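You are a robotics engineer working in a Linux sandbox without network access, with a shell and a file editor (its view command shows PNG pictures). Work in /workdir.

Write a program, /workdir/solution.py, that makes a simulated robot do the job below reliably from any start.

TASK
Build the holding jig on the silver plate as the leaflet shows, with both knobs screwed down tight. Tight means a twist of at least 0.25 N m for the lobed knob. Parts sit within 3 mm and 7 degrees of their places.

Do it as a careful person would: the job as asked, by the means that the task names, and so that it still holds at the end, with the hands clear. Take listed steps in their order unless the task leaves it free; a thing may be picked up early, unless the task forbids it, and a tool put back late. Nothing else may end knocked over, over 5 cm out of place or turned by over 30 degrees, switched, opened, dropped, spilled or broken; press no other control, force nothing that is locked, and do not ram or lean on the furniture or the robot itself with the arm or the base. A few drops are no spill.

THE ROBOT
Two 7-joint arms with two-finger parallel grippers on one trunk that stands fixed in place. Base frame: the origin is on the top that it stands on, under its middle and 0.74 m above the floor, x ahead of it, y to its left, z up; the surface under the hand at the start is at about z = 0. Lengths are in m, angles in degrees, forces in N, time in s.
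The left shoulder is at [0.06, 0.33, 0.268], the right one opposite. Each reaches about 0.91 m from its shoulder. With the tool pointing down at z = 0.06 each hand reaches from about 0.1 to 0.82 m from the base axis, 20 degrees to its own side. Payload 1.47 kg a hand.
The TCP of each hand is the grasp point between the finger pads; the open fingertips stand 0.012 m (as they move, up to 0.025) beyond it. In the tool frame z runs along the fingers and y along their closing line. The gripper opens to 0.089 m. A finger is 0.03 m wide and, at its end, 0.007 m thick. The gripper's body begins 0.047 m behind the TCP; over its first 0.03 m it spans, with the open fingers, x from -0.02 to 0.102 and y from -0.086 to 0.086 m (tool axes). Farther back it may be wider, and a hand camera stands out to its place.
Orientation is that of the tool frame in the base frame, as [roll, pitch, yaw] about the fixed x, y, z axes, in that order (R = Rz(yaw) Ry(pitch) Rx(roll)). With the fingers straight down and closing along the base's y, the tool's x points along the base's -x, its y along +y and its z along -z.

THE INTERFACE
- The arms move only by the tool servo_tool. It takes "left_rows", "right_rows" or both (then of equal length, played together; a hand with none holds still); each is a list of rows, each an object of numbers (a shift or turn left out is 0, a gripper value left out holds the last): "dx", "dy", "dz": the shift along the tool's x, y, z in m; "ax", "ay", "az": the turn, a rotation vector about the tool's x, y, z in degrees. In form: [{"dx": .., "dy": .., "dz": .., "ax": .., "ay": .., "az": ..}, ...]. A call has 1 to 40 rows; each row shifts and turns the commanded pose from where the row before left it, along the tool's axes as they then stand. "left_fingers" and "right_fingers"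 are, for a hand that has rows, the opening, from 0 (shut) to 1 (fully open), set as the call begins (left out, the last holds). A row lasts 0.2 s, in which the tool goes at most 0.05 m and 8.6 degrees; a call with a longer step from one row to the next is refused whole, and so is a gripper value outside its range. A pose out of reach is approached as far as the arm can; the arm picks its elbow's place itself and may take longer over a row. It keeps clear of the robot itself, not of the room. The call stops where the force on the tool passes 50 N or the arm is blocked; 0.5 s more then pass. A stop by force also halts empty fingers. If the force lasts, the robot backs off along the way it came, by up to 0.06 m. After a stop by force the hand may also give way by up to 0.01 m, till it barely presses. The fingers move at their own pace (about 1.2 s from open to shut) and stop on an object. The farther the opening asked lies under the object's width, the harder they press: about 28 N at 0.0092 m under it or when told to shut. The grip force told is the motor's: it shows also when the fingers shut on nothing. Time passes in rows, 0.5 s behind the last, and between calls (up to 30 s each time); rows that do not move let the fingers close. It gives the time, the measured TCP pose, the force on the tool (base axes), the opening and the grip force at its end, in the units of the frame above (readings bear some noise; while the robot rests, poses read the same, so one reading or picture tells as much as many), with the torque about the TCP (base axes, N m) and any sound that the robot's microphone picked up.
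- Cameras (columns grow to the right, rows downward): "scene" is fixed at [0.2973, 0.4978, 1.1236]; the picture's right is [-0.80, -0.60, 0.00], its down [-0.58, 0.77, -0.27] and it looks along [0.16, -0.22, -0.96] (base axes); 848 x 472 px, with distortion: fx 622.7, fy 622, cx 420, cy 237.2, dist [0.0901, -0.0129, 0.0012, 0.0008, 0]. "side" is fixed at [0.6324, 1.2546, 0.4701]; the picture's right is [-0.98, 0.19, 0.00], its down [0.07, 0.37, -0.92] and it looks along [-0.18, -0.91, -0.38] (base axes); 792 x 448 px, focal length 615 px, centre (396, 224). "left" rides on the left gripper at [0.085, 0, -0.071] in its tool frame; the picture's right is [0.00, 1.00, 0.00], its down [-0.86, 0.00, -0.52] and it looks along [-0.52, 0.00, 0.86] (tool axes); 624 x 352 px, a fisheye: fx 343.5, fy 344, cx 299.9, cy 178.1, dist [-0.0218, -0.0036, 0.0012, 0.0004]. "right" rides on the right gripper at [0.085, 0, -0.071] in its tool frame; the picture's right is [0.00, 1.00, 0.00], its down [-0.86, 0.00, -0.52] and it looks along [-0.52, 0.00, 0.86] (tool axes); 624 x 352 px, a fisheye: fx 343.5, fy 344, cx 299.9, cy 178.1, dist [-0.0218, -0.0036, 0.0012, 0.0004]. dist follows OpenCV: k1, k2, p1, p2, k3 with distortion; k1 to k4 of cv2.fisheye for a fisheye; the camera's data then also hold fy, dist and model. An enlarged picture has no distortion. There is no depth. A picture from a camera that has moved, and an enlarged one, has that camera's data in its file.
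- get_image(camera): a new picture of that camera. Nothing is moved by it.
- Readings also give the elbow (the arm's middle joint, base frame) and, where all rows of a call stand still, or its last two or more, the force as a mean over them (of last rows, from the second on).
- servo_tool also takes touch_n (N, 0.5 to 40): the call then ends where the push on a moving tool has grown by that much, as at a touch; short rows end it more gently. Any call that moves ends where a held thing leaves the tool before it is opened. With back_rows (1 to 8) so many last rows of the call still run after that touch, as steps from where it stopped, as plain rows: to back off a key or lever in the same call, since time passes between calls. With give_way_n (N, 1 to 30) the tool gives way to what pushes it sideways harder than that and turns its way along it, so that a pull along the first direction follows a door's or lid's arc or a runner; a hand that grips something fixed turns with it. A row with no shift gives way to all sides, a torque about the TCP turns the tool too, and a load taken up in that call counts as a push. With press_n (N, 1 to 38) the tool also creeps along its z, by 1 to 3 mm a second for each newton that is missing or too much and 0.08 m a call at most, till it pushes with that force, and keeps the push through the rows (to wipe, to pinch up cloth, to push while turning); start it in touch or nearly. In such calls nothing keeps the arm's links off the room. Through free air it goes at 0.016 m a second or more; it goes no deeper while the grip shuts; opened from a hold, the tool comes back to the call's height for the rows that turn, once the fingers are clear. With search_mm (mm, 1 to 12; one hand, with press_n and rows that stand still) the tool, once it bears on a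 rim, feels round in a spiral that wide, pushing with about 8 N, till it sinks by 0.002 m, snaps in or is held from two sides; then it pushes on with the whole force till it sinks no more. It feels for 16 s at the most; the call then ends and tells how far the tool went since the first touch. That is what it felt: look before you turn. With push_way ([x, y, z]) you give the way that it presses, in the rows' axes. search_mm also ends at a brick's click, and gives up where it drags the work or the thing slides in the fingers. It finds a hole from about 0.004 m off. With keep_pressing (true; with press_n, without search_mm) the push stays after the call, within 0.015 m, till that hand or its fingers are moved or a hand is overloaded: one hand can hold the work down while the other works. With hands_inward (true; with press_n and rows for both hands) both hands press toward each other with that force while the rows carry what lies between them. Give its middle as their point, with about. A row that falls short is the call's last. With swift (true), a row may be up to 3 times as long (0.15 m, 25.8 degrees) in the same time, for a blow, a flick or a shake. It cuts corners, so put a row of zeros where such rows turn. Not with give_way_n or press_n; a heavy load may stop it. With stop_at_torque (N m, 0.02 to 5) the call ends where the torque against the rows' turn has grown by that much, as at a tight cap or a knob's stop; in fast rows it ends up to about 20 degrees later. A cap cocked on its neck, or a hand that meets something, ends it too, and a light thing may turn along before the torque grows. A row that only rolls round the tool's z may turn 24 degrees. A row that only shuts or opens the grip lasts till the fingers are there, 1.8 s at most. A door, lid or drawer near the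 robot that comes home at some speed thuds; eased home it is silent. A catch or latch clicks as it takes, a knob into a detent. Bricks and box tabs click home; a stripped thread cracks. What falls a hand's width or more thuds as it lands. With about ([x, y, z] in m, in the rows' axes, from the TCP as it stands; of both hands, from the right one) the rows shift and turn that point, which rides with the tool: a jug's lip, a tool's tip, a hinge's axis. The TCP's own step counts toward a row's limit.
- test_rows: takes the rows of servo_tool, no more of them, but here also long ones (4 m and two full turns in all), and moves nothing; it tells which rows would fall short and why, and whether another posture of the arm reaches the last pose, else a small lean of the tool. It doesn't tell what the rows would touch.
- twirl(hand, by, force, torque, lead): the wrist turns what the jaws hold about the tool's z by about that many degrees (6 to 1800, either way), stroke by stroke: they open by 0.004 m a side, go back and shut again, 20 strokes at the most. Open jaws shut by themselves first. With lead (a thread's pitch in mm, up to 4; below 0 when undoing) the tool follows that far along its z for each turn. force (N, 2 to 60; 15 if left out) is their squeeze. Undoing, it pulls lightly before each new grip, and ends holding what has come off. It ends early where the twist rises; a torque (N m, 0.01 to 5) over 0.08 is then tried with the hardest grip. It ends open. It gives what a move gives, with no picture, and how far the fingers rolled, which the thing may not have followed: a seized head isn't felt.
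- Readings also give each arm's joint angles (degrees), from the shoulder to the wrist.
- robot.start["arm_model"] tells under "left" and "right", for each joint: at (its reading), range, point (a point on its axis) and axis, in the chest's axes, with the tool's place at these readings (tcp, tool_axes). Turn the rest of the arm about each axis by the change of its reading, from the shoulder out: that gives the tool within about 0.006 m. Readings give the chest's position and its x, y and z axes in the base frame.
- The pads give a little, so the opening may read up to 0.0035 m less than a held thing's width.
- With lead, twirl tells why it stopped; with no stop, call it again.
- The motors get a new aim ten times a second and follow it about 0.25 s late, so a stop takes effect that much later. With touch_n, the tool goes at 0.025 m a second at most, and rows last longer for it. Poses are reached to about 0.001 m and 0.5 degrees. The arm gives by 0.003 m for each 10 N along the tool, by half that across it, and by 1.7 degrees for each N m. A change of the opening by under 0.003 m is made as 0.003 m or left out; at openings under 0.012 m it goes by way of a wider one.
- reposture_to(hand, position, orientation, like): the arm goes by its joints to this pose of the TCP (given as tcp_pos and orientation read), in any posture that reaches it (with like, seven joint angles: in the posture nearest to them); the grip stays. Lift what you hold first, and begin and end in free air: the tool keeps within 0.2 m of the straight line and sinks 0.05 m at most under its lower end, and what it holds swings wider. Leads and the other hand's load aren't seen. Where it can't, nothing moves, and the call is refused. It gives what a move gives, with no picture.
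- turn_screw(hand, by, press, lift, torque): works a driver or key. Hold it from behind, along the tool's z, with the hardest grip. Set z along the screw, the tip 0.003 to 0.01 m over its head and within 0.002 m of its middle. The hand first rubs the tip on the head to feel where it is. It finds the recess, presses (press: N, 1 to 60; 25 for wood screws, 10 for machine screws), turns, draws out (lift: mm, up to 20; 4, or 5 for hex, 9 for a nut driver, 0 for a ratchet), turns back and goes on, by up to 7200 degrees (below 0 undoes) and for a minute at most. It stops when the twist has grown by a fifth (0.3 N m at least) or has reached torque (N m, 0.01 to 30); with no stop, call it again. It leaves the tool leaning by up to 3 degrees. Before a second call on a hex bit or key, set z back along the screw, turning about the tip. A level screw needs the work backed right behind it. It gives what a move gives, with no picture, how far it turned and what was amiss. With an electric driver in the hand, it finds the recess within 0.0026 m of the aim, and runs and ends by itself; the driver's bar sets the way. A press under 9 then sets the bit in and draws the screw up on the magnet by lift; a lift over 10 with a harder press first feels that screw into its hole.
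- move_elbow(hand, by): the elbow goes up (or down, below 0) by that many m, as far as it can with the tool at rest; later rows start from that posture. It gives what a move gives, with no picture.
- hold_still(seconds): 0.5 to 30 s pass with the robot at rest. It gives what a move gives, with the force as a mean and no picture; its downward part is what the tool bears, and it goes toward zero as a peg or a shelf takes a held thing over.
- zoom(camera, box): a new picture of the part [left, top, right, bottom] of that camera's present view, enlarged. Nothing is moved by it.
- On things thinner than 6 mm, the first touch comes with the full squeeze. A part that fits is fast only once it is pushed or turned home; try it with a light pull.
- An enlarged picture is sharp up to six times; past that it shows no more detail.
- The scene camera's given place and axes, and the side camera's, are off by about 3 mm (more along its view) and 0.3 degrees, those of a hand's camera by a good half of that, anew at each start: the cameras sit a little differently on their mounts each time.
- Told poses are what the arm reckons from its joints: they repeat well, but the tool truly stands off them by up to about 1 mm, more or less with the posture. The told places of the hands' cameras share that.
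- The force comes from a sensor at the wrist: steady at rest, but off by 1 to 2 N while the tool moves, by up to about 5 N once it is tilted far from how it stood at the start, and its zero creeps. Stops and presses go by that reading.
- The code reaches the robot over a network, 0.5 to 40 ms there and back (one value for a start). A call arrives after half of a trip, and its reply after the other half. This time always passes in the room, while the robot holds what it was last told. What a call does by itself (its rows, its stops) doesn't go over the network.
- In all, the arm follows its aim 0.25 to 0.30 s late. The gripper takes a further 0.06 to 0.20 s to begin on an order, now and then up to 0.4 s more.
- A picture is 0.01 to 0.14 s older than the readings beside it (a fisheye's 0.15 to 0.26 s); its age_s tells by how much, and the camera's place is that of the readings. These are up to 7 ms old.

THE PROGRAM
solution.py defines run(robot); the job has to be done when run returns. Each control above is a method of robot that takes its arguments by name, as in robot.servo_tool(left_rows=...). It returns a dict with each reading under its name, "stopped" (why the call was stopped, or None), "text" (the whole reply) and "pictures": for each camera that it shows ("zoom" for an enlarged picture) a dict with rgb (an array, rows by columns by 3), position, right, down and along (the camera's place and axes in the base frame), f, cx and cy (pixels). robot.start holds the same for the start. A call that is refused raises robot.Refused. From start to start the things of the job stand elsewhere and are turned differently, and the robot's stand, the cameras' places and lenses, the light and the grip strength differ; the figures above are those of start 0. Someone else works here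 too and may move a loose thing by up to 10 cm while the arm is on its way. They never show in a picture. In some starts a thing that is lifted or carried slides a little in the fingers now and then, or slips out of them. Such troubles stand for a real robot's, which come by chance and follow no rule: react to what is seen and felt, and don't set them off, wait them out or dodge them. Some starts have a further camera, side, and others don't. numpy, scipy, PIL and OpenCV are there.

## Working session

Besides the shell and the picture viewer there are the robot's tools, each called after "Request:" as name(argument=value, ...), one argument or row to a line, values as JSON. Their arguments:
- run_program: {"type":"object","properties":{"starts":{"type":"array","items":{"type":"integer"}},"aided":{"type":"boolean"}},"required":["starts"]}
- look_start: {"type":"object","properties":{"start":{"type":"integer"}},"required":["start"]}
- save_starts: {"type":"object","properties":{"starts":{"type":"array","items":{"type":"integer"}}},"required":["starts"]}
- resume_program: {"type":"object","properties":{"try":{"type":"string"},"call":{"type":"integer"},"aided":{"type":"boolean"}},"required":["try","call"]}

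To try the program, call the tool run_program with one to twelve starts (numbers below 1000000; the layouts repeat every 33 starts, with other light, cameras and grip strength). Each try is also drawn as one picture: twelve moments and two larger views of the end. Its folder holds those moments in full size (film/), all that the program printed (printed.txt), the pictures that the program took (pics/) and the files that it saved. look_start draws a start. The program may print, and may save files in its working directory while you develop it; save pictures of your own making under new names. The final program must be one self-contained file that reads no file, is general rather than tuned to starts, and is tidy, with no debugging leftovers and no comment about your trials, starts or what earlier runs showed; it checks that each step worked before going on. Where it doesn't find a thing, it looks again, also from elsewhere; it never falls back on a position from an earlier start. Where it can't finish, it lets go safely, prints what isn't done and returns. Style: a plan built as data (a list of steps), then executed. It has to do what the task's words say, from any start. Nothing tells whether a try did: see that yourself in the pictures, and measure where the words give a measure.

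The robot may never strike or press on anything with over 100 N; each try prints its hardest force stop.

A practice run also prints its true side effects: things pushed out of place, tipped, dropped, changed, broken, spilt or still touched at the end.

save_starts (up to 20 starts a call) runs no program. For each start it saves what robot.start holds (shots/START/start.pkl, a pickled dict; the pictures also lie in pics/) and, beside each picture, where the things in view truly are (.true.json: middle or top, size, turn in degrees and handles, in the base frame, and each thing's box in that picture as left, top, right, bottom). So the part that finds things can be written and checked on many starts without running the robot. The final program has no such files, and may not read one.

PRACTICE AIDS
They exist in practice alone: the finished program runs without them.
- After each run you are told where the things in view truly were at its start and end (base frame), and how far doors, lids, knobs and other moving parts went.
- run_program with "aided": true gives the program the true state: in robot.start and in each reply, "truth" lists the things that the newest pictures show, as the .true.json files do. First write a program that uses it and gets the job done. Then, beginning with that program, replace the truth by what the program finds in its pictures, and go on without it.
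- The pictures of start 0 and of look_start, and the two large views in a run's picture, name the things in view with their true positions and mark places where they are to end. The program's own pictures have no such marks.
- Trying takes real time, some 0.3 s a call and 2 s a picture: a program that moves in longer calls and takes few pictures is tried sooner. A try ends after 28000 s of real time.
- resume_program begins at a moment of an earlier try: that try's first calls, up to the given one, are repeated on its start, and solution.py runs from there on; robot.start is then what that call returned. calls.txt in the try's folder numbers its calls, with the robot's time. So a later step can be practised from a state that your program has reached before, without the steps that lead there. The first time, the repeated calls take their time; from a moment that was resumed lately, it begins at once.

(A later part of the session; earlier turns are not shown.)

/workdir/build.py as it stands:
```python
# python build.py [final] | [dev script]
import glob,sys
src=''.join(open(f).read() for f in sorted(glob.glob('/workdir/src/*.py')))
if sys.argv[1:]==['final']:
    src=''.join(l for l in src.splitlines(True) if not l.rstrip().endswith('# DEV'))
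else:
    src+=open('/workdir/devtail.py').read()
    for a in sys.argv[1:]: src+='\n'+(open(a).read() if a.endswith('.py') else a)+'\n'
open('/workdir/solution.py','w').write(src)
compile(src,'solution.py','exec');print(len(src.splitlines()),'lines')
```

```bash
cd /workdir && python - <<'E'
from PIL import Image
ims=[Image.open(f'runs/029_start136/pics/{n}.png').convert('RGB') for n in ('114_left','115_zoom','117_zoom','120_zoom')]
W=Image.new('RGB',(1400,400))
x=0
for im in ims:
    im=im.resize((int(im.width*330/im.height) if im.width==im.height else 400, 330 if im.width==im.height else int(400*im.height/im.width)))
    W.paste(im,(x,0)); x+=im.width+3
W.save('v/a.png')
E
sed -n 50,70p runs/027_start136/moves.txt | cut -c1-170
```

```text
237.0 servo_tool {'touch_n': 5, 'left_rows': 11} -> [0.4834, 0.3019, 0.0766] F[-0.1, 0.8, 1.5] M[-0.17, -0.08, 0.15] gap36.0 q[21, 41, -5, 92, -20, 96, -23] left joints a
237.9 servo_tool {'press_n': 12, 'push_way': [0.8, -0.0, 0.61], 'left_rows': 2} -> [0.4835, 0.3019, 0.0766] F[-1.0, 0.6, 10.9] M[-0.14, 0.03, 0.16] gap36.0 q[21, 41, -5, 
239.0 servo_tool {'touch_n': 1, 'left_rows': 4} -> [0.4834, 0.3019, 0.0766] F[-0.4, 1.1, 1.6] M[-0.2, -0.11, 0.18] gap36.0 q[21, 41, -5, 92, -20, 95, -23] left joints all
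256.1 servo_tool {'press_n': 12, 'push_way': [0.8, -0.0, 0.61], 'search_mm': 3, 'left_rows': 2} -> [0.4834, 0.3032, 0.0728] F[-0.4, 1.0, 9.1] M[-0.13, -0.01, 0.18] gap36.
257.1 servo_tool {'touch_n': 1, 'left_rows': 4} -> [0.4832, 0.3032, 0.0727] F[0.2, 0.9, 3.8] M[-0.17, -0.18, 0.12] gap36.0 q[20, 41, -5, 91, -19, 96, -22] left joints all
258.0 servo_tool {'press_n': 12, 'push_way': [0.8, -0.0, 0.6], 'left_rows': 2} -> [0.4832, 0.3031, 0.0727] F[-1.1, 0.3, 10.8] M[-0.07, 0.07, 0.16] gap36.0 q[20, 42, -5, 9
259.1 servo_tool {'touch_n': 1, 'left_rows': 4} -> [0.4829, 0.3032, 0.0724] F[0.1, 0.6, 1.7] M[-0.1, -0.05, 0.13] gap36.0 q[20, 41, -5, 92, -20, 95, -22] left joints allo
276.2 servo_tool {'press_n': 12, 'push_way': [0.8, -0.0, 0.6], 'search_mm': 3, 'left_rows': 2} -> [0.4807, 0.302, 0.0708] F[2.7, -0.2, 7.6] M[-0.16, -0.04, 0.18] gap36.0 
277.1 servo_tool {'touch_n': 1, 'left_rows': 4} -> [0.4798, 0.302, 0.0707] F[0.1, 1.0, 3.2] M[-0.19, -0.08, 0.2] gap36.0 q[20, 41, -5, 92, -19, 95, -21] left joints allow
278.0 servo_tool {'press_n': 10, 'push_way': [0.8, -0.0, 0.6], 'left_rows': 2} -> [0.4797, 0.3018, 0.0707] F[-1.6, 0.6, 7.7] M[-0.12, -0.06, 0.22] gap36.0 q[20, 41, -5, 9
279.0 servo_tool {'touch_n': 1, 'left_rows': 4} -> [0.4796, 0.302, 0.0707] F[0.4, 1.2, 1.7] M[-0.17, -0.08, 0.2] gap36.0 q[20, 41, -5, 92, -20, 95, -22] left joints allow
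280.1 servo_tool {'left_fingers': 0.52, 'left_rows': 2} -> [0.4796, 0.302, 0.0707] F[0.4, 1.0, 0.8] M[-0.2, -0.04, 0.21] gap45.7 q[20, 41, -5, 92, -20, 95, -22] left join
282.1 servo_tool {'left_rows': 7} -> [0.4792, 0.3024, 0.1309] F[0.0, 1.2, 0.5] M[-0.18, -0.05, 0.18] gap45.7 q[21, 35, -5, 92, -20, 101, -24] left joints allow a turn abo
286.0 servo_tool {'left_fingers': 0.52, 'left_rows': 15} -> [0.2516, -0.0634, 0.1185] F[-0.1, -0.2, 0.3] M[0.01, -0.01, 0.0] gap45.7 q[40, 7, 28, 127, -15, 53, -47] left 
289.5 servo_tool {'touch_n': 6, 'left_rows': 14} -> [0.2517, -0.063, 0.0557] F[0.0, -0.2, 0.2] M[0.02, -0.01, 0.01] gap45.7 q[41, 16, 26, 129, -22, 44, -41] left joints a
290.8 servo_tool {'left_fingers': 0.0, 'left_rows': 2} -> [0.2517, -0.063, 0.0558] F[-0.1, -0.3, 0.4] M[0.01, 0.0, 0.01] gap36.0 q[41, 16, 26, 129, -22, 44, -41] left joi
292.9 servo_tool {'left_rows': 7} -> [0.2523, -0.0627, 0.0927] F[-0.3, -0.3, -0.3] M[0.02, -0.04, 0.0] gap36.0 q[40, 11, 28, 128, -17, 49, -45] left joints allow a turn a
300.2 servo_tool {'left_rows': 33} -> [0.4038, 0.263, 0.0915] F[-0.2, -0.8, -0.5] M[0.13, -0.03, 0.01] gap36.0 q[10, -5, -3, 147, 11, 45, 43] left joints allow a turn abo
303.2 servo_tool {'touch_n': 5, 'left_rows': 12} -> [0.4049, 0.2634, 0.0755] F[-0.2, -3.1, -1.6] M[-0.07, 0.01, 0.03] gap36.0 q[10, -2, -3, 146, 12, 43, 42] left joints a
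304.1 servo_tool {'press_n': 12, 'push_way': [0.19, 0.0, 0.98], 'left_rows': 2} -> [0.4049, 0.2635, 0.0671] F[-1.6, -3.7, 1.1] M[-0.08, 0.01, 0.04] gap36.0 q[10, 0, -3, 1
305.1 servo_tool {'touch_n': 1, 'left_rows': 4} -> [0.4049, 0.2635, 0.0671] F[-0.8, -1.0, 0.3] M[0.05, -0.04, 0.02] gap36.0 q[10, 0, -3, 146, 13, 42, 42] left joints allo
```

View /workdir/v/a.png

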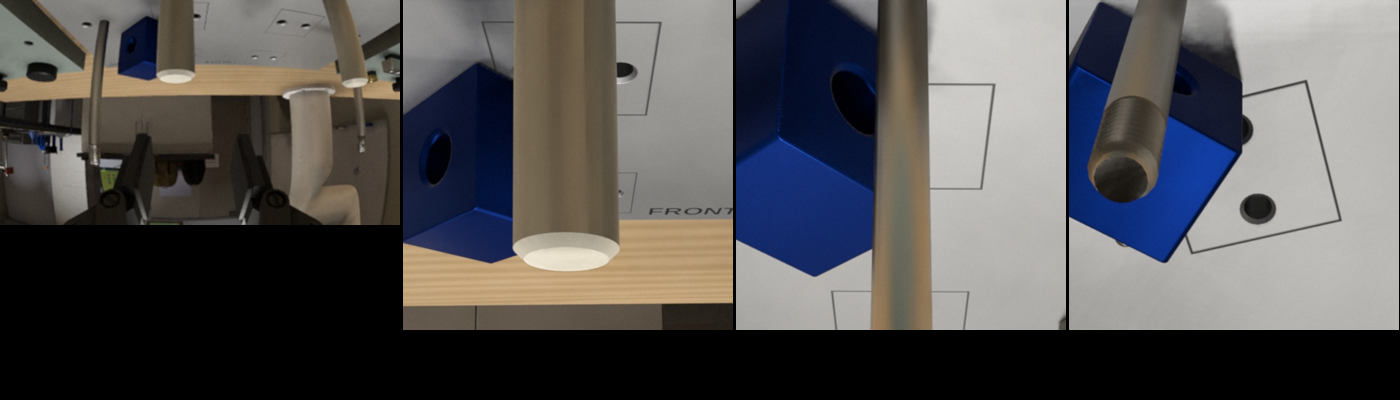

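```bash
cd /workdir && python build.py && python lint.py | tail -5; wc -l solution.py; tail -30 devtail.py; cat sm.py
```

```text
2457 lines
unused local pad in check_hold
unused local downward in check_hold
unused local tool in lay_down
unused local poses in measure
0 long lines 
2457 solution.py
            v=View(r['picture'],r['pose'],[Thing(fingers(round(r['gap'])),r['tool'])]);v.tool=r['tool'];v.things=[_unpack(x) for x in r['things']];v.t=r['t'];v.truth=r['truth'];v.gap=r['gap']
            out.append(v)
    return out

_fit_part=Fitter.fit_part
def _fit_part2(self,step):
    b=self.bench;n=PLAN.index(step)
    note('=== STEP',n,step.side,step.part.name)
    if _ST['robot'] is not None:
        with open('state%d.pkl'%n,'wb') as f: _pickle.dump(dict(t=_ST['t'],n=n,plate=b.plate.pose,trays=[_pack(x) for x in b.trays],leaflets=[_pack(x) for x in b.leaflets],stock=[_pack(x) for x in b.stock],strangers=[_pack(x) for x in b.strangers],mount=b.hand.mount_error,mask=cv2.imencode('.png',b.overview.bench)[1].tobytes()),f)
    if n>=_ST.get('stop',99): raise Setback('dev stop')
    if n in _ST.get('skip',()): return
    return _fit_part(self,step)
Fitter.fit_part=_fit_part2
def _resume(robot,blob):
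    import base64
    s=_pickle.loads(base64.b64decode(blob))
    def stow(b):
        b.fixtures.append(Hand(robot,'right').outline())
    def survey(b):
        Bench.survey=old
        b.plate=Thing(PLATE,s['plate'])
        for k in ('trays','leaflets','stock','strangers'): setattr(b,k,[_unpack(x) for x in s[k]])
        b.hand.mount_error=s['mount'];b.built=[(st.part,st.seat) for st in PLAN[:s['n']]]
        b.overview=Overview.__new__(Overview);b.overview.grid=Grid(4*MM);b.overview.bench=cv2.imdecode(np.frombuffer(s['mask'],np.uint8),0)
    old=Bench.survey;Bench.survey=survey;Bench.stow_right_arm=stow
    fp=Fitter.fit_part
    Fitter.fit_part=lambda self,step: fp(self,step) if PLAN.index(step)>=s['n'] else None
    _run(robot)
_run=run
# summary of a batch: setbacks and notable lines
import sys,glob,re
for d in sorted(glob.glob(f'runs/{sys.argv[1]}_start*'),key=lambda s:int(s.split('start')[1])):
    if len(sys.argv)>2 and d.split('start')[1] not in sys.argv[2:]: continue
    print('---',d);step=-1;prev=None
    try: L=open(d+'/log.txt').read().splitlines()
    except OSError: continue
    for l in L:
        if '=== STEP' in l: step=l.split()[4];continue
        w=l.split(' ',2)
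        if 'SETBACK' in l or (step!=-1 and ('identify' in l)) or ' drag' in l or ('twirl' in l and 'None' not in l) or ('measure' in l and float(l.split()[3])<0.6) or ('track' in l and float(l.split(']')[1].split()[0])<0.62) or ' laid' in l:
            t=w[2][:130]
            if t!=prev: print(step,w[0],w[1],t)
            prev=t
```

Request:
run_program(
  starts=[136,133,135,140,142,145,147,148,150,153,156,162],
  aided=true,
)

```text
start 136: the program ran to its end; ended at 1177 s after 383 calls; force stops 0; side effects: none; picture: runs/030_start136/film.png
truly, at the start (base frame, m): jig plate middle [0.419, 0.303, 0.06], turned -135.0 degrees; riser block middle [0.7, 0.354, 0.021], turned 155.0 degrees; load cell middle [0.643, 0.506, 0.029], turned -136.0 degrees; rest pad middle [0.53, 0.486, 0.029], turned -136.0 degrees; probe holder middle [0.68, 0.451, 0.037], turned -136.0 degrees; touch probe middle [0.598, 0.463, 0.041], turned -136.0 degrees; stop post middle [0.555, 0.421, 0.047], turned -136.0 degrees; clamp tower middle [0.745, 0.513, 0.057], turned -136.0 degrees; clamp arm middle [0.705, 0.565, 0.032], turned -136.0 degrees; brass washer middle [0.657, 0.608, 0.032], turned -136.0 degrees; riser block middle [0.255, -0.059, 0.021], turned 55.0 degrees; load cell middle [0.214, 0.091, 0.029], turned -135.0 degrees; rest pad middle [0.101, 0.069, 0.029], turned -135.0 degrees; probe holder middle [0.28, -0.02, 0.024], turned -79.0 degrees; touch probe middle [0.17, 0.047, 0.041], turned -135.0 degrees; stop post middle [0.127, 0.004, 0.047], turned -135.0 degrees
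truly, at the end (base frame, m): jig plate middle [0.419, 0.303, 0.06], turned -135.0 degrees; riser block middle [0.463, 0.321, 0.028], turned -135.0 degrees; load cell middle [0.463, 0.321, 0.055], turned -75.0 degrees; rest pad middle [0.464, 0.321, 0.07], turned -45.0 degrees; probe holder middle [0.409, 0.375, 0.033], turned -135.0 degrees; touch probe middle [0.417, 0.367, 0.069], turned 133.0 degrees; stop post middle [0.5, 0.284, 0.043], turned -107.0 degrees; clamp tower middle [0.356, 0.215, 0.053], turned 45.0 degrees; clamp arm middle [0.494, 0.352, 0.093], turned -135.0 degrees; brass washer middle [0.502, 0.361, 0.105], turned -45.0 degrees; riser block middle [0.4, 0.259, 0.028], turned -135.0 degrees; load cell middle [0.401, 0.258, 0.055], turned 12.0 degrees; rest pad middle [0.401, 0.259, 0.07], turned -90.0 degrees; probe holder middle [0.347, 0.313, 0.033], turned -135.0 degrees; touch probe middle [0.355, 0.305, 0.069], turned 56.0 degrees; stop post middle [0.438, 0.221, 0.043], turned -166.0 degrees
left stop post: done.
right stop post: done.
left riser block: done.
right riser block: done.
left load cell: done.
right load cell: the move was stopped in row 7 (left hand): the held thing left the tool.
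right load cell: done.
left rest pad: done.
right rest pad: done.
left probe holder: done.
right probe holder: the probe holder is not where it was.
right probe holder: done.
left touch probe: done.
right touch probe: done.
left clamp tower: done.
right clamp tower: done.
left clamp arm: done.
right clamp arm: done.
left brass washer: done.
right brass washer: done.
left lobed knob: done.
right lobed knob: done.

start 133: the program ran to its end; ended at 1162 s after 386 calls; force stops 0; side effects: none; picture: runs/030_start133/film.png
truly, at the start (base frame, m): jig plate middle [0.454, 0.338, 0.06], turned -135.0 degrees; riser block middle [0.8, 0.45, 0.021], turned 41.0 degrees; load cell middle [0.677, 0.554, 0.029], turned -135.0 degrees; rest pad middle [0.564, 0.531, 0.029], turned -135.0 degrees; probe holder middle [0.695, 0.401, 0.017], turned 136.0 degrees; touch probe middle [0.632, 0.509, 0.041], turned -135.0 degrees; stop post middle [0.59, 0.467, 0.047], turned -135.0 degrees; clamp tower middle [0.779, 0.562, 0.057], turned -135.0 degrees; clamp arm middle [0.737, 0.614, 0.032], turned -135.0 degrees; brass washer middle [0.688, 0.655, 0.032], turned -135.0 degrees; riser block middle [0.349, 0.046, 0.021], turned -38.0 degrees; load cell middle [0.25, 0.127, 0.029], turned -135.0 degrees; rest pad middle [0.136, 0.104, 0.029], turned -135.0 degrees; probe holder middle [0.262, -0.025, 0.024], turned -179.0 degrees; touch probe middle [0.205, 0.082, 0.041], turned -135.0 degrees; stop post middle [0.163, 0.04, 0.047], turned -135.0 degrees
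truly, at the end (base frame, m): jig plate middle [0.454, 0.338, 0.06], turned -135.0 degrees; riser block middle [0.436, 0.294, 0.028], turned -135.0 degrees; load cell middle [0.499, 0.356, 0.055], turned -81.0 degrees; rest pad middle [0.499, 0.356, 0.07], turned -90.0 degrees; probe holder middle [0.381, 0.348, 0.033], turned -135.0 degrees; touch probe middle [0.452, 0.402, 0.069], turned -91.0 degrees; stop post middle [0.536, 0.319, 0.043], turned -106.0 degrees; clamp tower middle [0.392, 0.251, 0.053], turned 46.0 degrees; clamp arm middle [0.405, 0.263, 0.093], turned 45.0 degrees; brass washer middle [0.538, 0.396, 0.105], turned -120.0 degrees; riser block middle [0.498, 0.356, 0.028], turned 45.0 degrees; load cell middle [0.436, 0.294, 0.055], turned -42.0 degrees; rest pad middle [0.437, 0.294, 0.07], turned 17.0 degrees; probe holder middle [0.444, 0.41, 0.033], turned -135.0 degrees; touch probe middle [0.389, 0.34, 0.069], turned 57.0 degrees; stop post middle [0.473, 0.256, 0.043], turned -74.0 degrees
left stop post: done.
right stop post: done.
left riser block: done.
right riser block: done.
left load cell: done.
right load cell: done.
left rest pad: done.
right rest pad: done.
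left probe holder: done.
right probe holder: done.
left touch probe: done.
right touch probe: done.
left clamp tower: done.
right clamp tower: done.
left clamp arm: done.
right clamp arm: done.
left brass washer: done.
right brass washer: done.
left lobed knob: done.
right lobed knob: done.

start 135: the program ran to its end; ended at 1377 s after 460 calls; force stops 0; side effects: none; picture: runs/030_start135/film.png
truly, at the start (base frame, m): jig plate middle [0.427, 0.375, 0.06], turned 136.0 degrees; riser block middle [0.676, 0.358, 0.021], turned -36.0 degrees; load cell middle [0.676, 0.562, 0.029], turned -130.0 degrees; rest pad middle [0.565, 0.529, 0.029], turned -130.0 degrees; probe holder middle [0.73, 0.446, 0.017], turned -123.0 degrees; touch probe middle [0.636, 0.513, 0.041], turned -130.0 degrees; stop post middle [0.597, 0.467, 0.047], turned -130.0 degrees; clamp tower middle [0.776, 0.58, 0.057], turned -130.0 degrees; clamp arm middle [0.73, 0.628, 0.032], turned -130.0 degrees; brass washer middle [0.677, 0.664, 0.032], turned -130.0 degrees; riser block middle [0.23, -0.087, 0.021], turned -44.0 degrees; load cell middle [0.373, 0.022, 0.016], turned -97.0 degrees; rest pad middle [0.124, 0.101, 0.029], turned -131.0 degrees; probe holder middle [0.312, -0.008, 0.017], turned 164.0 degrees; touch probe middle [0.194, 0.084, 0.041], turned -131.0 degrees; stop post middle [0.155, 0.039, 0.047], turned -131.0 degrees
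truly, at the end (base frame, m): jig plate middle [0.427, 0.375, 0.06], turned 136.0 degrees; riser block middle [0.446, 0.332, 0.028], turned 136.0 degrees; load cell middle [0.447, 0.332, 0.055], turned -135.0 degrees; rest pad middle [0.447, 0.332, 0.07], turned -150.0 degrees; probe holder middle [0.499, 0.386, 0.033], turned 136.0 degrees; touch probe middle [0.492, 0.378, 0.069], turned -105.0 degrees; stop post middle [0.41, 0.293, 0.043], turned -166.0 degrees; clamp tower middle [0.339, 0.436, 0.053], turned -45.0 degrees; clamp arm middle [0.352, 0.424, 0.093], turned -45.0 degrees; brass washer middle [0.486, 0.293, 0.105], turned -180.0 degrees; riser block middle [0.384, 0.393, 0.028], turned -44.0 degrees; load cell middle [0.384, 0.393, 0.055], turned -154.0 degrees; rest pad middle [0.384, 0.393, 0.07], turned 46.0 degrees; probe holder middle [0.437, 0.447, 0.033], turned 135.0 degrees; touch probe middle [0.429, 0.439, 0.069], turned -85.0 degrees; stop post middle [0.347, 0.355, 0.043], turned -60.0 degrees
left stop post: done.
right stop post: done.
left riser block: done.
right riser block: done.
left load cell: done.
right load cell: the move was stopped in row 6 (left hand): the held thing left the tool.
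right load cell: the move was stopped in row 8 (left hand): the held thing left the tool.
right load cell: done.
left rest pad: done.
right rest pad: done.
left probe holder: done.
right probe holder: the move was stopped in row 11 (left hand): the held thing left the tool.
right probe holder: done.
left touch probe: done.
right touch probe: done.
left clamp tower: done.
right clamp tower: done.
left clamp arm: the fingers did not close on the clamp arm.
left clamp arm: done.
right clamp arm: done.
left brass washer: done.
right brass washer: done.
left lobed knob: done.
right lobed knob: done.

start 140: the program ran to its end; ended at 1037 s after 344 calls; force stops 0; side effects: none; picture: runs/030_start140/film.png
truly, at the start (base frame, m): jig plate middle [0.419, 0.303, 0.06], turned -135.0 degrees; riser block middle [0.689, 0.383, 0.021], turned 32.0 degrees; load cell middle [0.629, 0.53, 0.029], turned -133.0 degrees; rest pad middle [0.517, 0.503, 0.029], turned -133.0 degrees; probe holder middle [0.669, 0.478, 0.037], turned -133.0 degrees; touch probe middle [0.587, 0.484, 0.041], turned -133.0 degrees; stop post middle [0.546, 0.44, 0.047], turned -133.0 degrees; clamp tower middle [0.731, 0.543, 0.057], turned -133.0 degrees; clamp arm middle [0.687, 0.593, 0.032], turned -133.0 degrees; brass washer middle [0.636, 0.633, 0.032], turned -133.0 degrees; riser block middle [0.324, -0.008, 0.021], turned 30.0 degrees; load cell middle [0.268, -0.036, 0.016], turned -65.0 degrees; rest pad middle [0.101, 0.069, 0.029], turned -135.0 degrees; probe holder middle [0.252, 0.037, 0.037], turned -135.0 degrees; touch probe middle [0.17, 0.047, 0.041], turned -135.0 degrees; stop post middle [0.127, 0.004, 0.047], turned -135.0 degrees
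truly, at the end (base frame, m): jig plate middle [0.419, 0.303, 0.06], turned -135.0 degrees; riser block middle [0.463, 0.321, 0.028], turned -135.0 degrees; load cell middle [0.463, 0.32, 0.055], turned -46.0 degrees; rest pad middle [0.463, 0.32, 0.07], turned -135.0 degrees; probe holder middle [0.409, 0.374, 0.033], turned -135.0 degrees; touch probe middle [0.416, 0.367, 0.069], turned -178.0 degrees; stop post middle [0.501, 0.283, 0.043], turned -106.0 degrees; clamp tower middle [0.357, 0.214, 0.053], turned 45.0 degrees; clamp arm middle [0.494, 0.352, 0.093], turned -135.0 degrees; brass washer middle [0.502, 0.36, 0.105], turned -45.0 degrees; riser block middle [0.401, 0.258, 0.028], turned 45.0 degrees; load cell middle [0.401, 0.258, 0.055], turned -11.0 degrees; rest pad middle [0.401, 0.258, 0.07], turned -90.0 degrees; probe holder middle [0.346, 0.312, 0.033], turned -135.0 degrees; touch probe middle [0.354, 0.305, 0.069], turned 32.0 degrees; stop post middle [0.438, 0.221, 0.043], turned -167.0 degrees
left stop post: done.
right stop post: done.
left riser block: done.
right riser block: done.
left load cell: done.
right load cell: done.
left rest pad: done.
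right rest pad: done.
left probe holder: done.
right probe holder: done.
left touch probe: done.
right touch probe: done.
left clamp tower: done.
right clamp tower: done.
left clamp arm: done.
right clamp arm: done.
left brass washer: done.
right brass washer: done.
left lobed knob: done.
right lobed knob: done.

start 142: the program ran to its end; ended at 1062 s after 332 calls; force stops 0; side effects: none; picture: runs/030_start142/film.png
truly, at the start (base frame, m): jig plate middle [0.454, 0.338, 0.06], turned -135.0 degrees; riser block middle [0.714, 0.385, 0.021], turned 59.0 degrees; load cell middle [0.762, 0.414, 0.016], turned 33.0 degrees; rest pad middle [0.556, 0.519, 0.029], turned -136.0 degrees; probe holder middle [0.706, 0.485, 0.037], turned -136.0 degrees; touch probe middle [0.624, 0.496, 0.041], turned -136.0 degrees; stop post middle [0.581, 0.454, 0.047], turned -136.0 degrees; clamp tower middle [0.771, 0.546, 0.057], turned -136.0 degrees; clamp arm middle [0.731, 0.599, 0.032], turned -136.0 degrees; brass washer middle [0.682, 0.641, 0.032], turned -136.0 degrees; riser block middle [0.307, -0.037, 0.021], turned 143.0 degrees; load cell middle [0.364, 0.032, 0.016], turned 105.0 degrees; rest pad middle [0.117, 0.088, 0.029], turned -130.0 degrees; probe holder middle [0.27, 0.07, 0.037], turned -130.0 degrees; touch probe middle [0.188, 0.073, 0.041], turned -130.0 degrees; stop post middle [0.149, 0.027, 0.047], turned -130.0 degrees
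truly, at the end (base frame, m): jig plate middle [0.454, 0.338, 0.06], turned -135.0 degrees; riser block middle [0.498, 0.356, 0.028], turned -135.0 degrees; load cell middle [0.436, 0.294, 0.055], turned 93.0 degrees; rest pad middle [0.498, 0.356, 0.07], turned -14.0 degrees; probe holder middle [0.445, 0.41, 0.033], turned -135.0 degrees; touch probe middle [0.452, 0.403, 0.069], turned -135.0 degrees; stop post middle [0.536, 0.319, 0.043], turned -87.0 degrees; clamp tower middle [0.392, 0.25, 0.053], turned 45.0 degrees; clamp arm middle [0.405, 0.263, 0.093], turned 45.0 degrees; brass washer middle [0.538, 0.396, 0.105], turned -104.0 degrees; riser block middle [0.436, 0.294, 0.028], turned -135.0 degrees; load cell middle [0.499, 0.356, 0.055], turned -116.0 degrees; rest pad middle [0.436, 0.294, 0.07], turned 31.0 degrees; probe holder middle [0.382, 0.348, 0.033], turned -134.0 degrees; touch probe middle [0.39, 0.341, 0.069], turned 58.0 degrees; stop post middle [0.473, 0.257, 0.043], turned -30.0 degrees
left stop post: done.
right stop post: done.
left riser block: done.
right riser block: done.
left load cell: done.
right load cell: done.
left rest pad: done.
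right rest pad: done.
left probe holder: done.
right probe holder: done.
left touch probe: done.
right touch probe: done.
left clamp tower: done.
right clamp tower: done.
left clamp arm: done.
right clamp arm: done.
left brass washer: done.
right brass washer: done.
left lobed knob: done.
right lobed knob: done.

start 145: the program ran to its end; ended at 1216 s after 402 calls; force stops 0; side effects: none; picture: runs/030_start145/film.png
truly, at the start (base frame, m): jig plate middle [0.501, 0.33, 0.06], turned 140.0 degrees; riser block middle [0.678, 0.452, 0.032], turned -127.0 degrees; load cell middle [0.794, 0.439, 0.016], turned -19.0 degrees; rest pad middle [0.579, 0.533, 0.029], turned -127.0 degrees; probe holder middle [0.732, 0.521, 0.037], turned -127.0 degrees; touch probe middle [0.65, 0.52, 0.041], turned -127.0 degrees; stop post middle [0.613, 0.472, 0.047], turned -127.0 degrees; clamp tower middle [0.788, 0.592, 0.057], turned -127.0 degrees; clamp arm middle [0.74, 0.638, 0.032], turned -127.0 degrees; brass washer middle [0.686, 0.672, 0.032], turned -127.0 degrees; riser block middle [0.235, -0.069, 0.021], turned -136.0 degrees; load cell middle [0.234, 0.142, 0.029], turned -138.0 degrees; rest pad middle [0.12, 0.125, 0.029], turned -138.0 degrees; probe holder middle [0.379, -0.017, 0.017], turned 4.0 degrees; touch probe middle [0.187, 0.1, 0.041], turned -138.0 degrees; stop post middle [0.143, 0.059, 0.047], turned -138.0 degrees
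truly, at the end (base frame, m): jig plate middle [0.501, 0.33, 0.06], turned 140.0 degrees; riser block middle [0.524, 0.288, 0.028], turned 141.0 degrees; load cell middle [0.457, 0.344, 0.055], turned 72.0 degrees; rest pad middle [0.524, 0.288, 0.07], turned 170.0 degrees; probe holder middle [0.573, 0.346, 0.033], turned 140.0 degrees; touch probe middle [0.566, 0.338, 0.069], turned -5.0 degrees; stop post middle [0.49, 0.247, 0.043], turned 152.0 degrees; clamp tower middle [0.409, 0.385, 0.053], turned -40.0 degrees; clamp arm middle [0.422, 0.373, 0.093], turned -40.0 degrees; brass washer middle [0.566, 0.252, 0.105], turned 171.0 degrees; riser block middle [0.456, 0.344, 0.028], turned -40.0 degrees; load cell middle [0.524, 0.288, 0.055], turned -100.0 degrees; rest pad middle [0.457, 0.344, 0.07], turned -41.0 degrees; probe holder middle [0.506, 0.403, 0.033], turned 140.0 degrees; touch probe middle [0.499, 0.395, 0.069], turned -53.0 degrees; stop post middle [0.422, 0.304, 0.043], turned -129.0 degrees
left stop post: done.
right stop post: done.
left riser block: done.
right riser block: done.
left load cell: done.
right load cell: done.
left rest pad: done.
right rest pad: done.
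left probe holder: done.
right probe holder: the probe holder has left the fingers.
right probe holder: the move was stopped in row 5 (left hand): the held thing left the tool.
right probe holder: done.
left touch probe: done.
right touch probe: done.
left clamp tower: done.
right clamp tower: done.
left clamp arm: done.
right clamp arm: done.
left brass washer: done.
right brass washer: done.
left lobed knob: done.
right lobed knob: done.

start 147: the program ran to its end; ended at 1132 s after 376 calls; force stops 0; side effects: none; picture: runs/030_start147/film.png
truly, at the start (base frame, m): jig plate middle [0.454, 0.338, 0.06], turned -135.0 degrees; riser block middle [0.759, 0.409, 0.021], turned -136.0 degrees; load cell middle [0.665, 0.35, 0.016], turned -26.0 degrees; rest pad middle [0.555, 0.539, 0.029], turned -139.0 degrees; probe holder middle [0.704, 0.497, 0.037], turned -139.0 degrees; touch probe middle [0.622, 0.512, 0.041], turned -139.0 degrees; stop post middle [0.577, 0.473, 0.047], turned -139.0 degrees; clamp tower middle [0.772, 0.555, 0.057], turned -139.0 degrees; clamp arm middle [0.734, 0.61, 0.032], turned -139.0 degrees; brass washer middle [0.688, 0.655, 0.032], turned -139.0 degrees; riser block middle [0.32, -0.024, 0.021], turned 149.0 degrees; load cell middle [0.356, 0.052, 0.016], turned 40.0 degrees; rest pad middle [0.117, 0.094, 0.029], turned -133.0 degrees; probe holder middle [0.271, -0.024, 0.017], turned 165.0 degrees; touch probe middle [0.186, 0.074, 0.041], turned -133.0 degrees; stop post middle [0.145, 0.03, 0.047], turned -133.0 degrees
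truly, at the end (base frame, m): jig plate middle [0.454, 0.338, 0.06], turned -135.0 degrees; riser block middle [0.498, 0.356, 0.028], turned 45.0 degrees; load cell middle [0.498, 0.356, 0.055], turned -17.0 degrees; rest pad middle [0.499, 0.356, 0.07], turned -21.0 degrees; probe holder middle [0.445, 0.41, 0.033], turned -135.0 degrees; touch probe middle [0.452, 0.403, 0.069], turned -135.0 degrees; stop post middle [0.536, 0.319, 0.043], turned -106.0 degrees; clamp tower middle [0.392, 0.25, 0.053], turned 45.0 degrees; clamp arm middle [0.404, 0.262, 0.093], turned 45.0 degrees; brass washer middle [0.538, 0.396, 0.105], turned -121.0 degrees; riser block middle [0.436, 0.294, 0.028], turned 45.0 degrees; load cell middle [0.436, 0.293, 0.055], turned 146.0 degrees; rest pad middle [0.436, 0.293, 0.07], turned -164.0 degrees; probe holder middle [0.382, 0.348, 0.033], turned -135.0 degrees; touch probe middle [0.389, 0.341, 0.069], turned 14.0 degrees; stop post middle [0.473, 0.256, 0.043], turned -44.0 degrees
left stop post: done.
right stop post: done.
left riser block: done.
right riser block: done.
left load cell: done.
right load cell: done.
left rest pad: done.
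right rest pad: done.
left probe holder: done.
right probe holder: done.
left touch probe: done.
right touch probe: done.
left clamp tower: done.
right clamp tower: done.
left clamp arm: done.
right clamp arm: done.
left brass washer: done.
right brass washer: done.
left lobed knob: done.
right lobed knob: the fingers did not close on the lobed knob.
right lobed knob: done.

start 148: the program ran to its end; ended at 1066 s after 362 calls; force stops 0; side effects: none; picture: runs/030_start148/film.png
truly, at the start (base frame, m): jig plate middle [0.454, 0.338, 0.06], turned -135.0 degrees; riser block middle [0.802, 0.46, 0.021], turned 32.0 degrees; load cell middle [0.68, 0.571, 0.029], turned -138.0 degrees; rest pad middle [0.566, 0.554, 0.029], turned -138.0 degrees; probe holder middle [0.634, 0.348, 0.017], turned -59.0 degrees; touch probe middle [0.633, 0.529, 0.041], turned -138.0 degrees; stop post middle [0.588, 0.489, 0.047], turned -138.0 degrees; clamp tower middle [0.782, 0.573, 0.057], turned -138.0 degrees; clamp arm middle [0.744, 0.628, 0.032], turned -138.0 degrees; brass washer middle [0.697, 0.672, 0.032], turned -138.0 degrees; riser block middle [0.274, -0.059, 0.021], turned -109.0 degrees; load cell middle [0.358, 0.01, 0.016], turned -120.0 degrees; rest pad middle [0.112, 0.133, 0.029], turned -142.0 degrees; probe holder middle [0.258, 0.084, 0.037], turned -142.0 degrees; touch probe middle [0.177, 0.103, 0.041], turned -142.0 degrees; stop post middle [0.13, 0.066, 0.047], turned -142.0 degrees
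truly, at the end (base frame, m): jig plate middle [0.454, 0.338, 0.06], turned -135.0 degrees; riser block middle [0.436, 0.294, 0.028], turned -135.0 degrees; load cell middle [0.499, 0.356, 0.055], turned -90.0 degrees; rest pad middle [0.499, 0.356, 0.07], turned -135.0 degrees; probe holder middle [0.382, 0.348, 0.033], turned -135.0 degrees; touch probe middle [0.452, 0.403, 0.069], turned -165.0 degrees; stop post middle [0.536, 0.319, 0.043], turned -122.0 degrees; clamp tower middle [0.392, 0.25, 0.053], turned 45.0 degrees; clamp arm middle [0.405, 0.263, 0.093], turned 44.0 degrees; brass washer middle [0.537, 0.395, 0.105], turned -120.0 degrees; riser block middle [0.498, 0.356, 0.028], turned 45.0 degrees; load cell middle [0.436, 0.294, 0.055], turned -17.0 degrees; rest pad middle [0.436, 0.294, 0.07], turned 30.0 degrees; probe holder middle [0.444, 0.41, 0.033], turned -135.0 degrees; touch probe middle [0.39, 0.341, 0.069], turned 17.0 degrees; stop post middle [0.473, 0.256, 0.043], turned -60.0 degrees
left stop post: done.
right stop post: done.
left riser block: done.
right riser block: done.
left load cell: done.
right load cell: done.
left rest pad: done.
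right rest pad: done.
left probe holder: done.
right probe holder: done.
left touch probe: done.
right touch probe: done.
left clamp tower: done.
right clamp tower: done.
left clamp arm: done.
right clamp arm: done.
left brass washer: done.
right brass washer: done.
left lobed knob: done.
right lobed knob: done.

start 150: the program ran to its end; ended at 1169 s after 378 calls; force stops 0; side effects: none; picture: runs/030_start150/film.png
truly, at the start (base frame, m): jig plate middle [0.454, 0.338, 0.06], turned -135.0 degrees; riser block middle [0.668, 0.455, 0.032], turned -132.0 degrees; load cell middle [0.764, 0.431, 0.016], turned 64.0 degrees; rest pad middle [0.575, 0.544, 0.029], turned -132.0 degrees; probe holder middle [0.761, 0.478, 0.017], turned -88.0 degrees; touch probe middle [0.645, 0.525, 0.041], turned -132.0 degrees; stop post middle [0.605, 0.481, 0.047], turned -132.0 degrees; clamp tower middle [0.788, 0.587, 0.057], turned -132.0 degrees; clamp arm middle [0.744, 0.636, 0.032], turned -132.0 degrees; brass washer middle [0.693, 0.675, 0.032], turned -132.0 degrees; riser block middle [0.364, 0.047, 0.021], turned -125.0 degrees; load cell middle [0.253, -0.074, 0.016], turned 116.0 degrees; rest pad middle [0.136, 0.104, 0.029], turned -135.0 degrees; probe holder middle [0.297, -0.043, 0.017], turned -58.0 degrees; touch probe middle [0.205, 0.082, 0.041], turned -135.0 degrees; stop post middle [0.163, 0.04, 0.047], turned -135.0 degrees
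truly, at the end (base frame, m): jig plate middle [0.454, 0.338, 0.06], turned -135.0 degrees; riser block middle [0.498, 0.356, 0.028], turned 45.0 degrees; load cell middle [0.437, 0.294, 0.055], turned 80.0 degrees; rest pad middle [0.498, 0.356, 0.07], turned -29.0 degrees; probe holder middle [0.382, 0.348, 0.033], turned -135.0 degrees; touch probe middle [0.452, 0.403, 0.069], turned -146.0 degrees; stop post middle [0.536, 0.319, 0.043], turned -136.0 degrees; clamp tower middle [0.392, 0.25, 0.053], turned 45.0 degrees; clamp arm middle [0.405, 0.263, 0.093], turned 45.0 degrees; brass washer middle [0.538, 0.396, 0.105], turned -118.0 degrees; riser block middle [0.436, 0.294, 0.028], turned 45.0 degrees; load cell middle [0.499, 0.356, 0.055], turned 166.0 degrees; rest pad middle [0.437, 0.294, 0.07], turned 15.0 degrees; probe holder middle [0.445, 0.41, 0.033], turned -135.0 degrees; touch probe middle [0.39, 0.341, 0.069], turned 15.0 degrees; stop post middle [0.474, 0.257, 0.043], turned -15.0 degrees
left stop post: done.
right stop post: done.
left riser block: done.
right riser block: done.
left load cell: done.
right load cell: done.
left rest pad: done.
right rest pad: done.
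left probe holder: done.
right probe holder: done.
left touch probe: done.
right touch probe: done.
left clamp tower: done.
right clamp tower: done.
left clamp arm: done.
right clamp arm: done.
left brass washer: done.
right brass washer: done.
left lobed knob: done.
right lobed knob: done.

start 153: the program ran to its end; ended at 1126 s after 362 calls; force stops 0; side effects: none; picture: runs/030_start153/film.png
truly, at the start (base frame, m): jig plate middle [0.419, 0.303, 0.06], turned -135.0 degrees; riser block middle [0.641, 0.332, 0.021], turned 120.0 degrees; load cell middle [0.733, 0.404, 0.016], turned -72.0 degrees; rest pad middle [0.518, 0.496, 0.029], turned -134.0 degrees; probe holder middle [0.669, 0.466, 0.037], turned -134.0 degrees; touch probe middle [0.587, 0.475, 0.041], turned -134.0 degrees; stop post middle [0.545, 0.432, 0.047], turned -134.0 degrees; clamp tower middle [0.733, 0.529, 0.057], turned -134.0 degrees; clamp arm middle [0.691, 0.581, 0.032], turned -134.0 degrees; brass washer middle [0.641, 0.622, 0.032], turned -134.0 degrees; riser block middle [0.337, -0.001, 0.021], turned 119.0 degrees; load cell middle [0.207, 0.099, 0.029], turned -145.0 degrees; rest pad middle [0.092, 0.096, 0.029], turned -145.0 degrees; probe holder middle [0.238, -0.136, 0.017], turned -12.0 degrees; touch probe middle [0.156, 0.063, 0.041], turned -145.0 degrees; stop post middle [0.107, 0.028, 0.047], turned -145.0 degrees
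truly, at the end (base frame, m): jig plate middle [0.419, 0.303, 0.06], turned -135.0 degrees; riser block middle [0.4, 0.258, 0.028], turned 44.0 degrees; load cell middle [0.463, 0.321, 0.055], turned -124.0 degrees; rest pad middle [0.464, 0.32, 0.07], turned 0.0 degrees; probe holder middle [0.409, 0.375, 0.033], turned -135.0 degrees; touch probe middle [0.417, 0.367, 0.069], turned -178.0 degrees; stop post middle [0.5, 0.284, 0.043], turned -179.0 degrees; clamp tower middle [0.357, 0.215, 0.053], turned 45.0 degrees; clamp arm middle [0.494, 0.352, 0.093], turned -135.0 degrees; brass washer middle [0.502, 0.36, 0.105], turned -167.0 degrees; riser block middle [0.463, 0.321, 0.028], turned -135.0 degrees; load cell middle [0.401, 0.259, 0.055], turned -60.0 degrees; rest pad middle [0.401, 0.259, 0.07], turned -59.0 degrees; probe holder middle [0.347, 0.313, 0.033], turned -135.0 degrees; touch probe middle [0.354, 0.305, 0.069], turned 14.0 degrees; stop post middle [0.438, 0.221, 0.043], turned -105.0 degrees
left stop post: done.
right stop post: done.
left riser block: done.
right riser block: done.
left load cell: done.
right load cell: done.
left rest pad: done.
right rest pad: done.
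left probe holder: done.
right probe holder: done.
left touch probe: done.
right touch probe: done.
left clamp tower: done.
right clamp tower: done.
left clamp arm: done.
right clamp arm: done.
left brass washer: done.
right brass washer: done.
left lobed knob: done.
right lobed knob: done.

start 156: the program ran to its end; ended at 1301 s after 413 calls; force stops 0; side effects: none; picture: runs/030_start156/film.png
truly, at the start (base frame, m): jig plate middle [0.454, 0.338, 0.06], turned -135.0 degrees; riser block middle [0.721, 0.385, 0.021], turned -133.0 degrees; load cell middle [0.663, 0.549, 0.029], turned -136.0 degrees; rest pad middle [0.549, 0.528, 0.029], turned -136.0 degrees; probe holder middle [0.798, 0.443, 0.017], turned 95.0 degrees; touch probe middle [0.617, 0.505, 0.041], turned -136.0 degrees; stop post middle [0.575, 0.463, 0.047], turned -136.0 degrees; clamp tower middle [0.764, 0.556, 0.057], turned -136.0 degrees; clamp arm middle [0.724, 0.609, 0.032], turned -136.0 degrees; brass washer middle [0.675, 0.651, 0.032], turned -136.0 degrees; riser block middle [0.324, 0.003, 0.021], turned -124.0 degrees; load cell middle [0.296, -0.05, 0.016], turned 146.0 degrees; rest pad middle [0.131, 0.098, 0.029], turned -131.0 degrees; probe holder middle [0.283, 0.078, 0.037], turned -131.0 degrees; touch probe middle [0.201, 0.082, 0.041], turned -131.0 degrees; stop post middle [0.162, 0.036, 0.047], turned -131.0 degrees
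truly, at the end (base frame, m): jig plate middle [0.454, 0.338, 0.06], turned -135.0 degrees; riser block middle [0.498, 0.356, 0.028], turned 45.0 degrees; load cell middle [0.499, 0.356, 0.055], turned -44.0 degrees; rest pad middle [0.499, 0.357, 0.07], turned -164.0 degrees; probe holder middle [0.382, 0.348, 0.033], turned -135.0 degrees; touch probe middle [0.451, 0.402, 0.069], turned -148.0 degrees; stop post middle [0.536, 0.319, 0.043], turned -89.0 degrees; clamp tower middle [0.392, 0.25, 0.053], turned 46.0 degrees; clamp arm middle [0.53, 0.387, 0.093], turned -134.0 degrees; brass washer middle [0.538, 0.395, 0.105], turned -101.0 degrees; riser block middle [0.436, 0.294, 0.028], turned -135.0 degrees; load cell middle [0.437, 0.294, 0.055], turned 6.0 degrees; rest pad middle [0.437, 0.294, 0.07], turned -164.0 degrees; probe holder middle [0.444, 0.41, 0.033], turned -136.0 degrees; touch probe middle [0.389, 0.341, 0.069], turned 75.0 degrees; stop post middle [0.473, 0.256, 0.043], turned -44.0 degrees
left stop post: done.
right stop post: done.
left riser block: done.
right riser block: the riser block would not go in.
right riser block: the riser block would not go in.
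right riser block: done.
left load cell: done.
right load cell: the fingers did not close on the load cell.
right load cell: done.
left rest pad: done.
right rest pad: done.
left probe holder: done.
right probe holder: done.
left touch probe: done.
right touch probe: done.
left clamp tower: done.
right clamp tower: done.
left clamp arm: done.
right clamp arm: done.
left brass washer: done.
right brass washer: done.
left lobed knob: done.
right lobed knob: done.

start 162: the program ran to its end; ended at 1209 s after 370 calls; force stops 0; side effects: none; picture: runs/030_start162/film.png
truly, at the start (base frame, m): jig plate middle [0.402, 0.387, 0.06], turned 141.0 degrees; riser block middle [0.793, 0.485, 0.021], turned 22.0 degrees; load cell middle [0.65, 0.557, 0.029], turned -128.0 degrees; rest pad middle [0.541, 0.52, 0.029], turned -128.0 degrees; probe holder middle [0.764, 0.344, 0.017], turned 53.0 degrees; touch probe middle [0.612, 0.507, 0.041], turned -128.0 degrees; stop post middle [0.576, 0.46, 0.047], turned -128.0 degrees; clamp tower middle [0.75, 0.579, 0.057], turned -128.0 degrees; clamp arm middle [0.703, 0.625, 0.032], turned -128.0 degrees; brass washer middle [0.648, 0.66, 0.032], turned -128.0 degrees; riser block middle [0.368, 0.016, 0.021], turned -86.0 degrees; load cell middle [0.291, -0.012, 0.016], turned 123.0 degrees; rest pad middle [0.118, 0.102, 0.029], turned -129.0 degrees; probe holder middle [0.271, 0.085, 0.037], turned -129.0 degrees; touch probe middle [0.188, 0.086, 0.041], turned -129.0 degrees; stop post middle [0.15, 0.04, 0.047], turned -129.0 degrees
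truly, at the end (base frame, m): jig plate middle [0.402, 0.387, 0.06], turned 141.0 degrees; riser block middle [0.357, 0.4, 0.028], turned 142.0 degrees; load cell middle [0.357, 0.4, 0.055], turned -138.0 degrees; rest pad middle [0.427, 0.346, 0.07], turned 156.0 degrees; probe holder middle [0.404, 0.46, 0.033], turned 141.0 degrees; touch probe middle [0.466, 0.397, 0.069], turned -50.0 degrees; stop post middle [0.392, 0.304, 0.043], turned -176.0 degrees; clamp tower middle [0.308, 0.439, 0.053], turned -38.0 degrees; clamp arm middle [0.323, 0.428, 0.093], turned -38.0 degrees; brass washer middle [0.47, 0.311, 0.105], turned -160.0 degrees; riser block middle [0.426, 0.345, 0.028], turned 141.0 degrees; load cell middle [0.426, 0.346, 0.055], turned 155.0 degrees; rest pad middle [0.357, 0.4, 0.07], turned -128.0 degrees; probe holder middle [0.473, 0.405, 0.033], turned 141.0 degrees; touch probe middle [0.398, 0.452, 0.069], turned -37.0 degrees; stop post middle [0.323, 0.359, 0.043], turned -24.0 degrees
left stop post: done.
right stop post: done.
left riser block: done.
right riser block: done.
left load cell: done.
right load cell: done.
left rest pad: done.
right rest pad: done.
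left probe holder: done.
right probe holder: done.
left touch probe: done.
right touch probe: done.
left clamp tower: done.
right clamp tower: done.
left clamp arm: done.
right clamp arm: done.
left brass washer: done.
right brass washer: done.
left lobed knob: done.
right lobed knob: done.
```

```bash
cd /workdir && cp -r src src_bak10 && python build.py final && wc -l solution.py && grep -nE "note\(|DEV|truth|open\(|pickle|traceback|start [0-9]|trial" solution.py; echo; sed -n 1,60p solution.py
```

```text
2342 lines
2342 solution.py
1882:        trials = [(hinted, 10, level(3, 8)),
1886:        for candidates, radius, ties in trials:

"""Builds the holding jig on the silver plate, in the order of the leaflet.

Every thing on the bench has a small solid model.  Models are fitted to the edges in the hand
camera's pictures, grasps and paths are checked against a height map made of the same models,
and parts are seated by feel.  The left arm does the work; the right arm keeps out of its way.
"""
from contextlib import suppress
from dataclasses import dataclass, replace
from functools import cache, cached_property, lru_cache
from itertools import product

import cv2
import numpy as np
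from scipy.ndimage import maximum_filter1d, minimum_filter1d
from scipy.optimize import least_squares
from scipy.spatial import ConvexHull, KDTree
from scipy.spatial.transform import Rotation

MM = 0.001
UP = np.array([0.0, 0.0, 1.0])


class Setback(Exception):
    """A step did not work out and may be tried again."""


class Cramped(Setback):
    """The arm has come to the end of a joint, or close to the robot's own body."""


# ---------------------------------------------------------------------------------------------
# Poses (4 x 4 matrices) and solid models
# ---------------------------------------------------------------------------------------------

def best_of(options):
    """Of tuples that begin with a score, the one with the highest."""
    return max(options, key=lambda option: option[0])


def cheapest(options):
    """Of tuples that begin with a cost, the one with the lowest."""
    return min(options, key=lambda option: option[0])


def shift(x=0.0, y=0.0, z=0.0):
    pose = np.eye(4)
    pose[:3, 3] = x, y, z
    return pose


def at(x=0.0, y=0.0, z=0.0):
    """A shift given in millimetres."""
    return shift(x * MM, y * MM, z * MM)


def spin(rotation_vector):
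    pose = np.eye(4)
    pose[:3, :3] = cv2.Rodrigues(np.asarray(rotation_vector, float))[0]
    return pose
```

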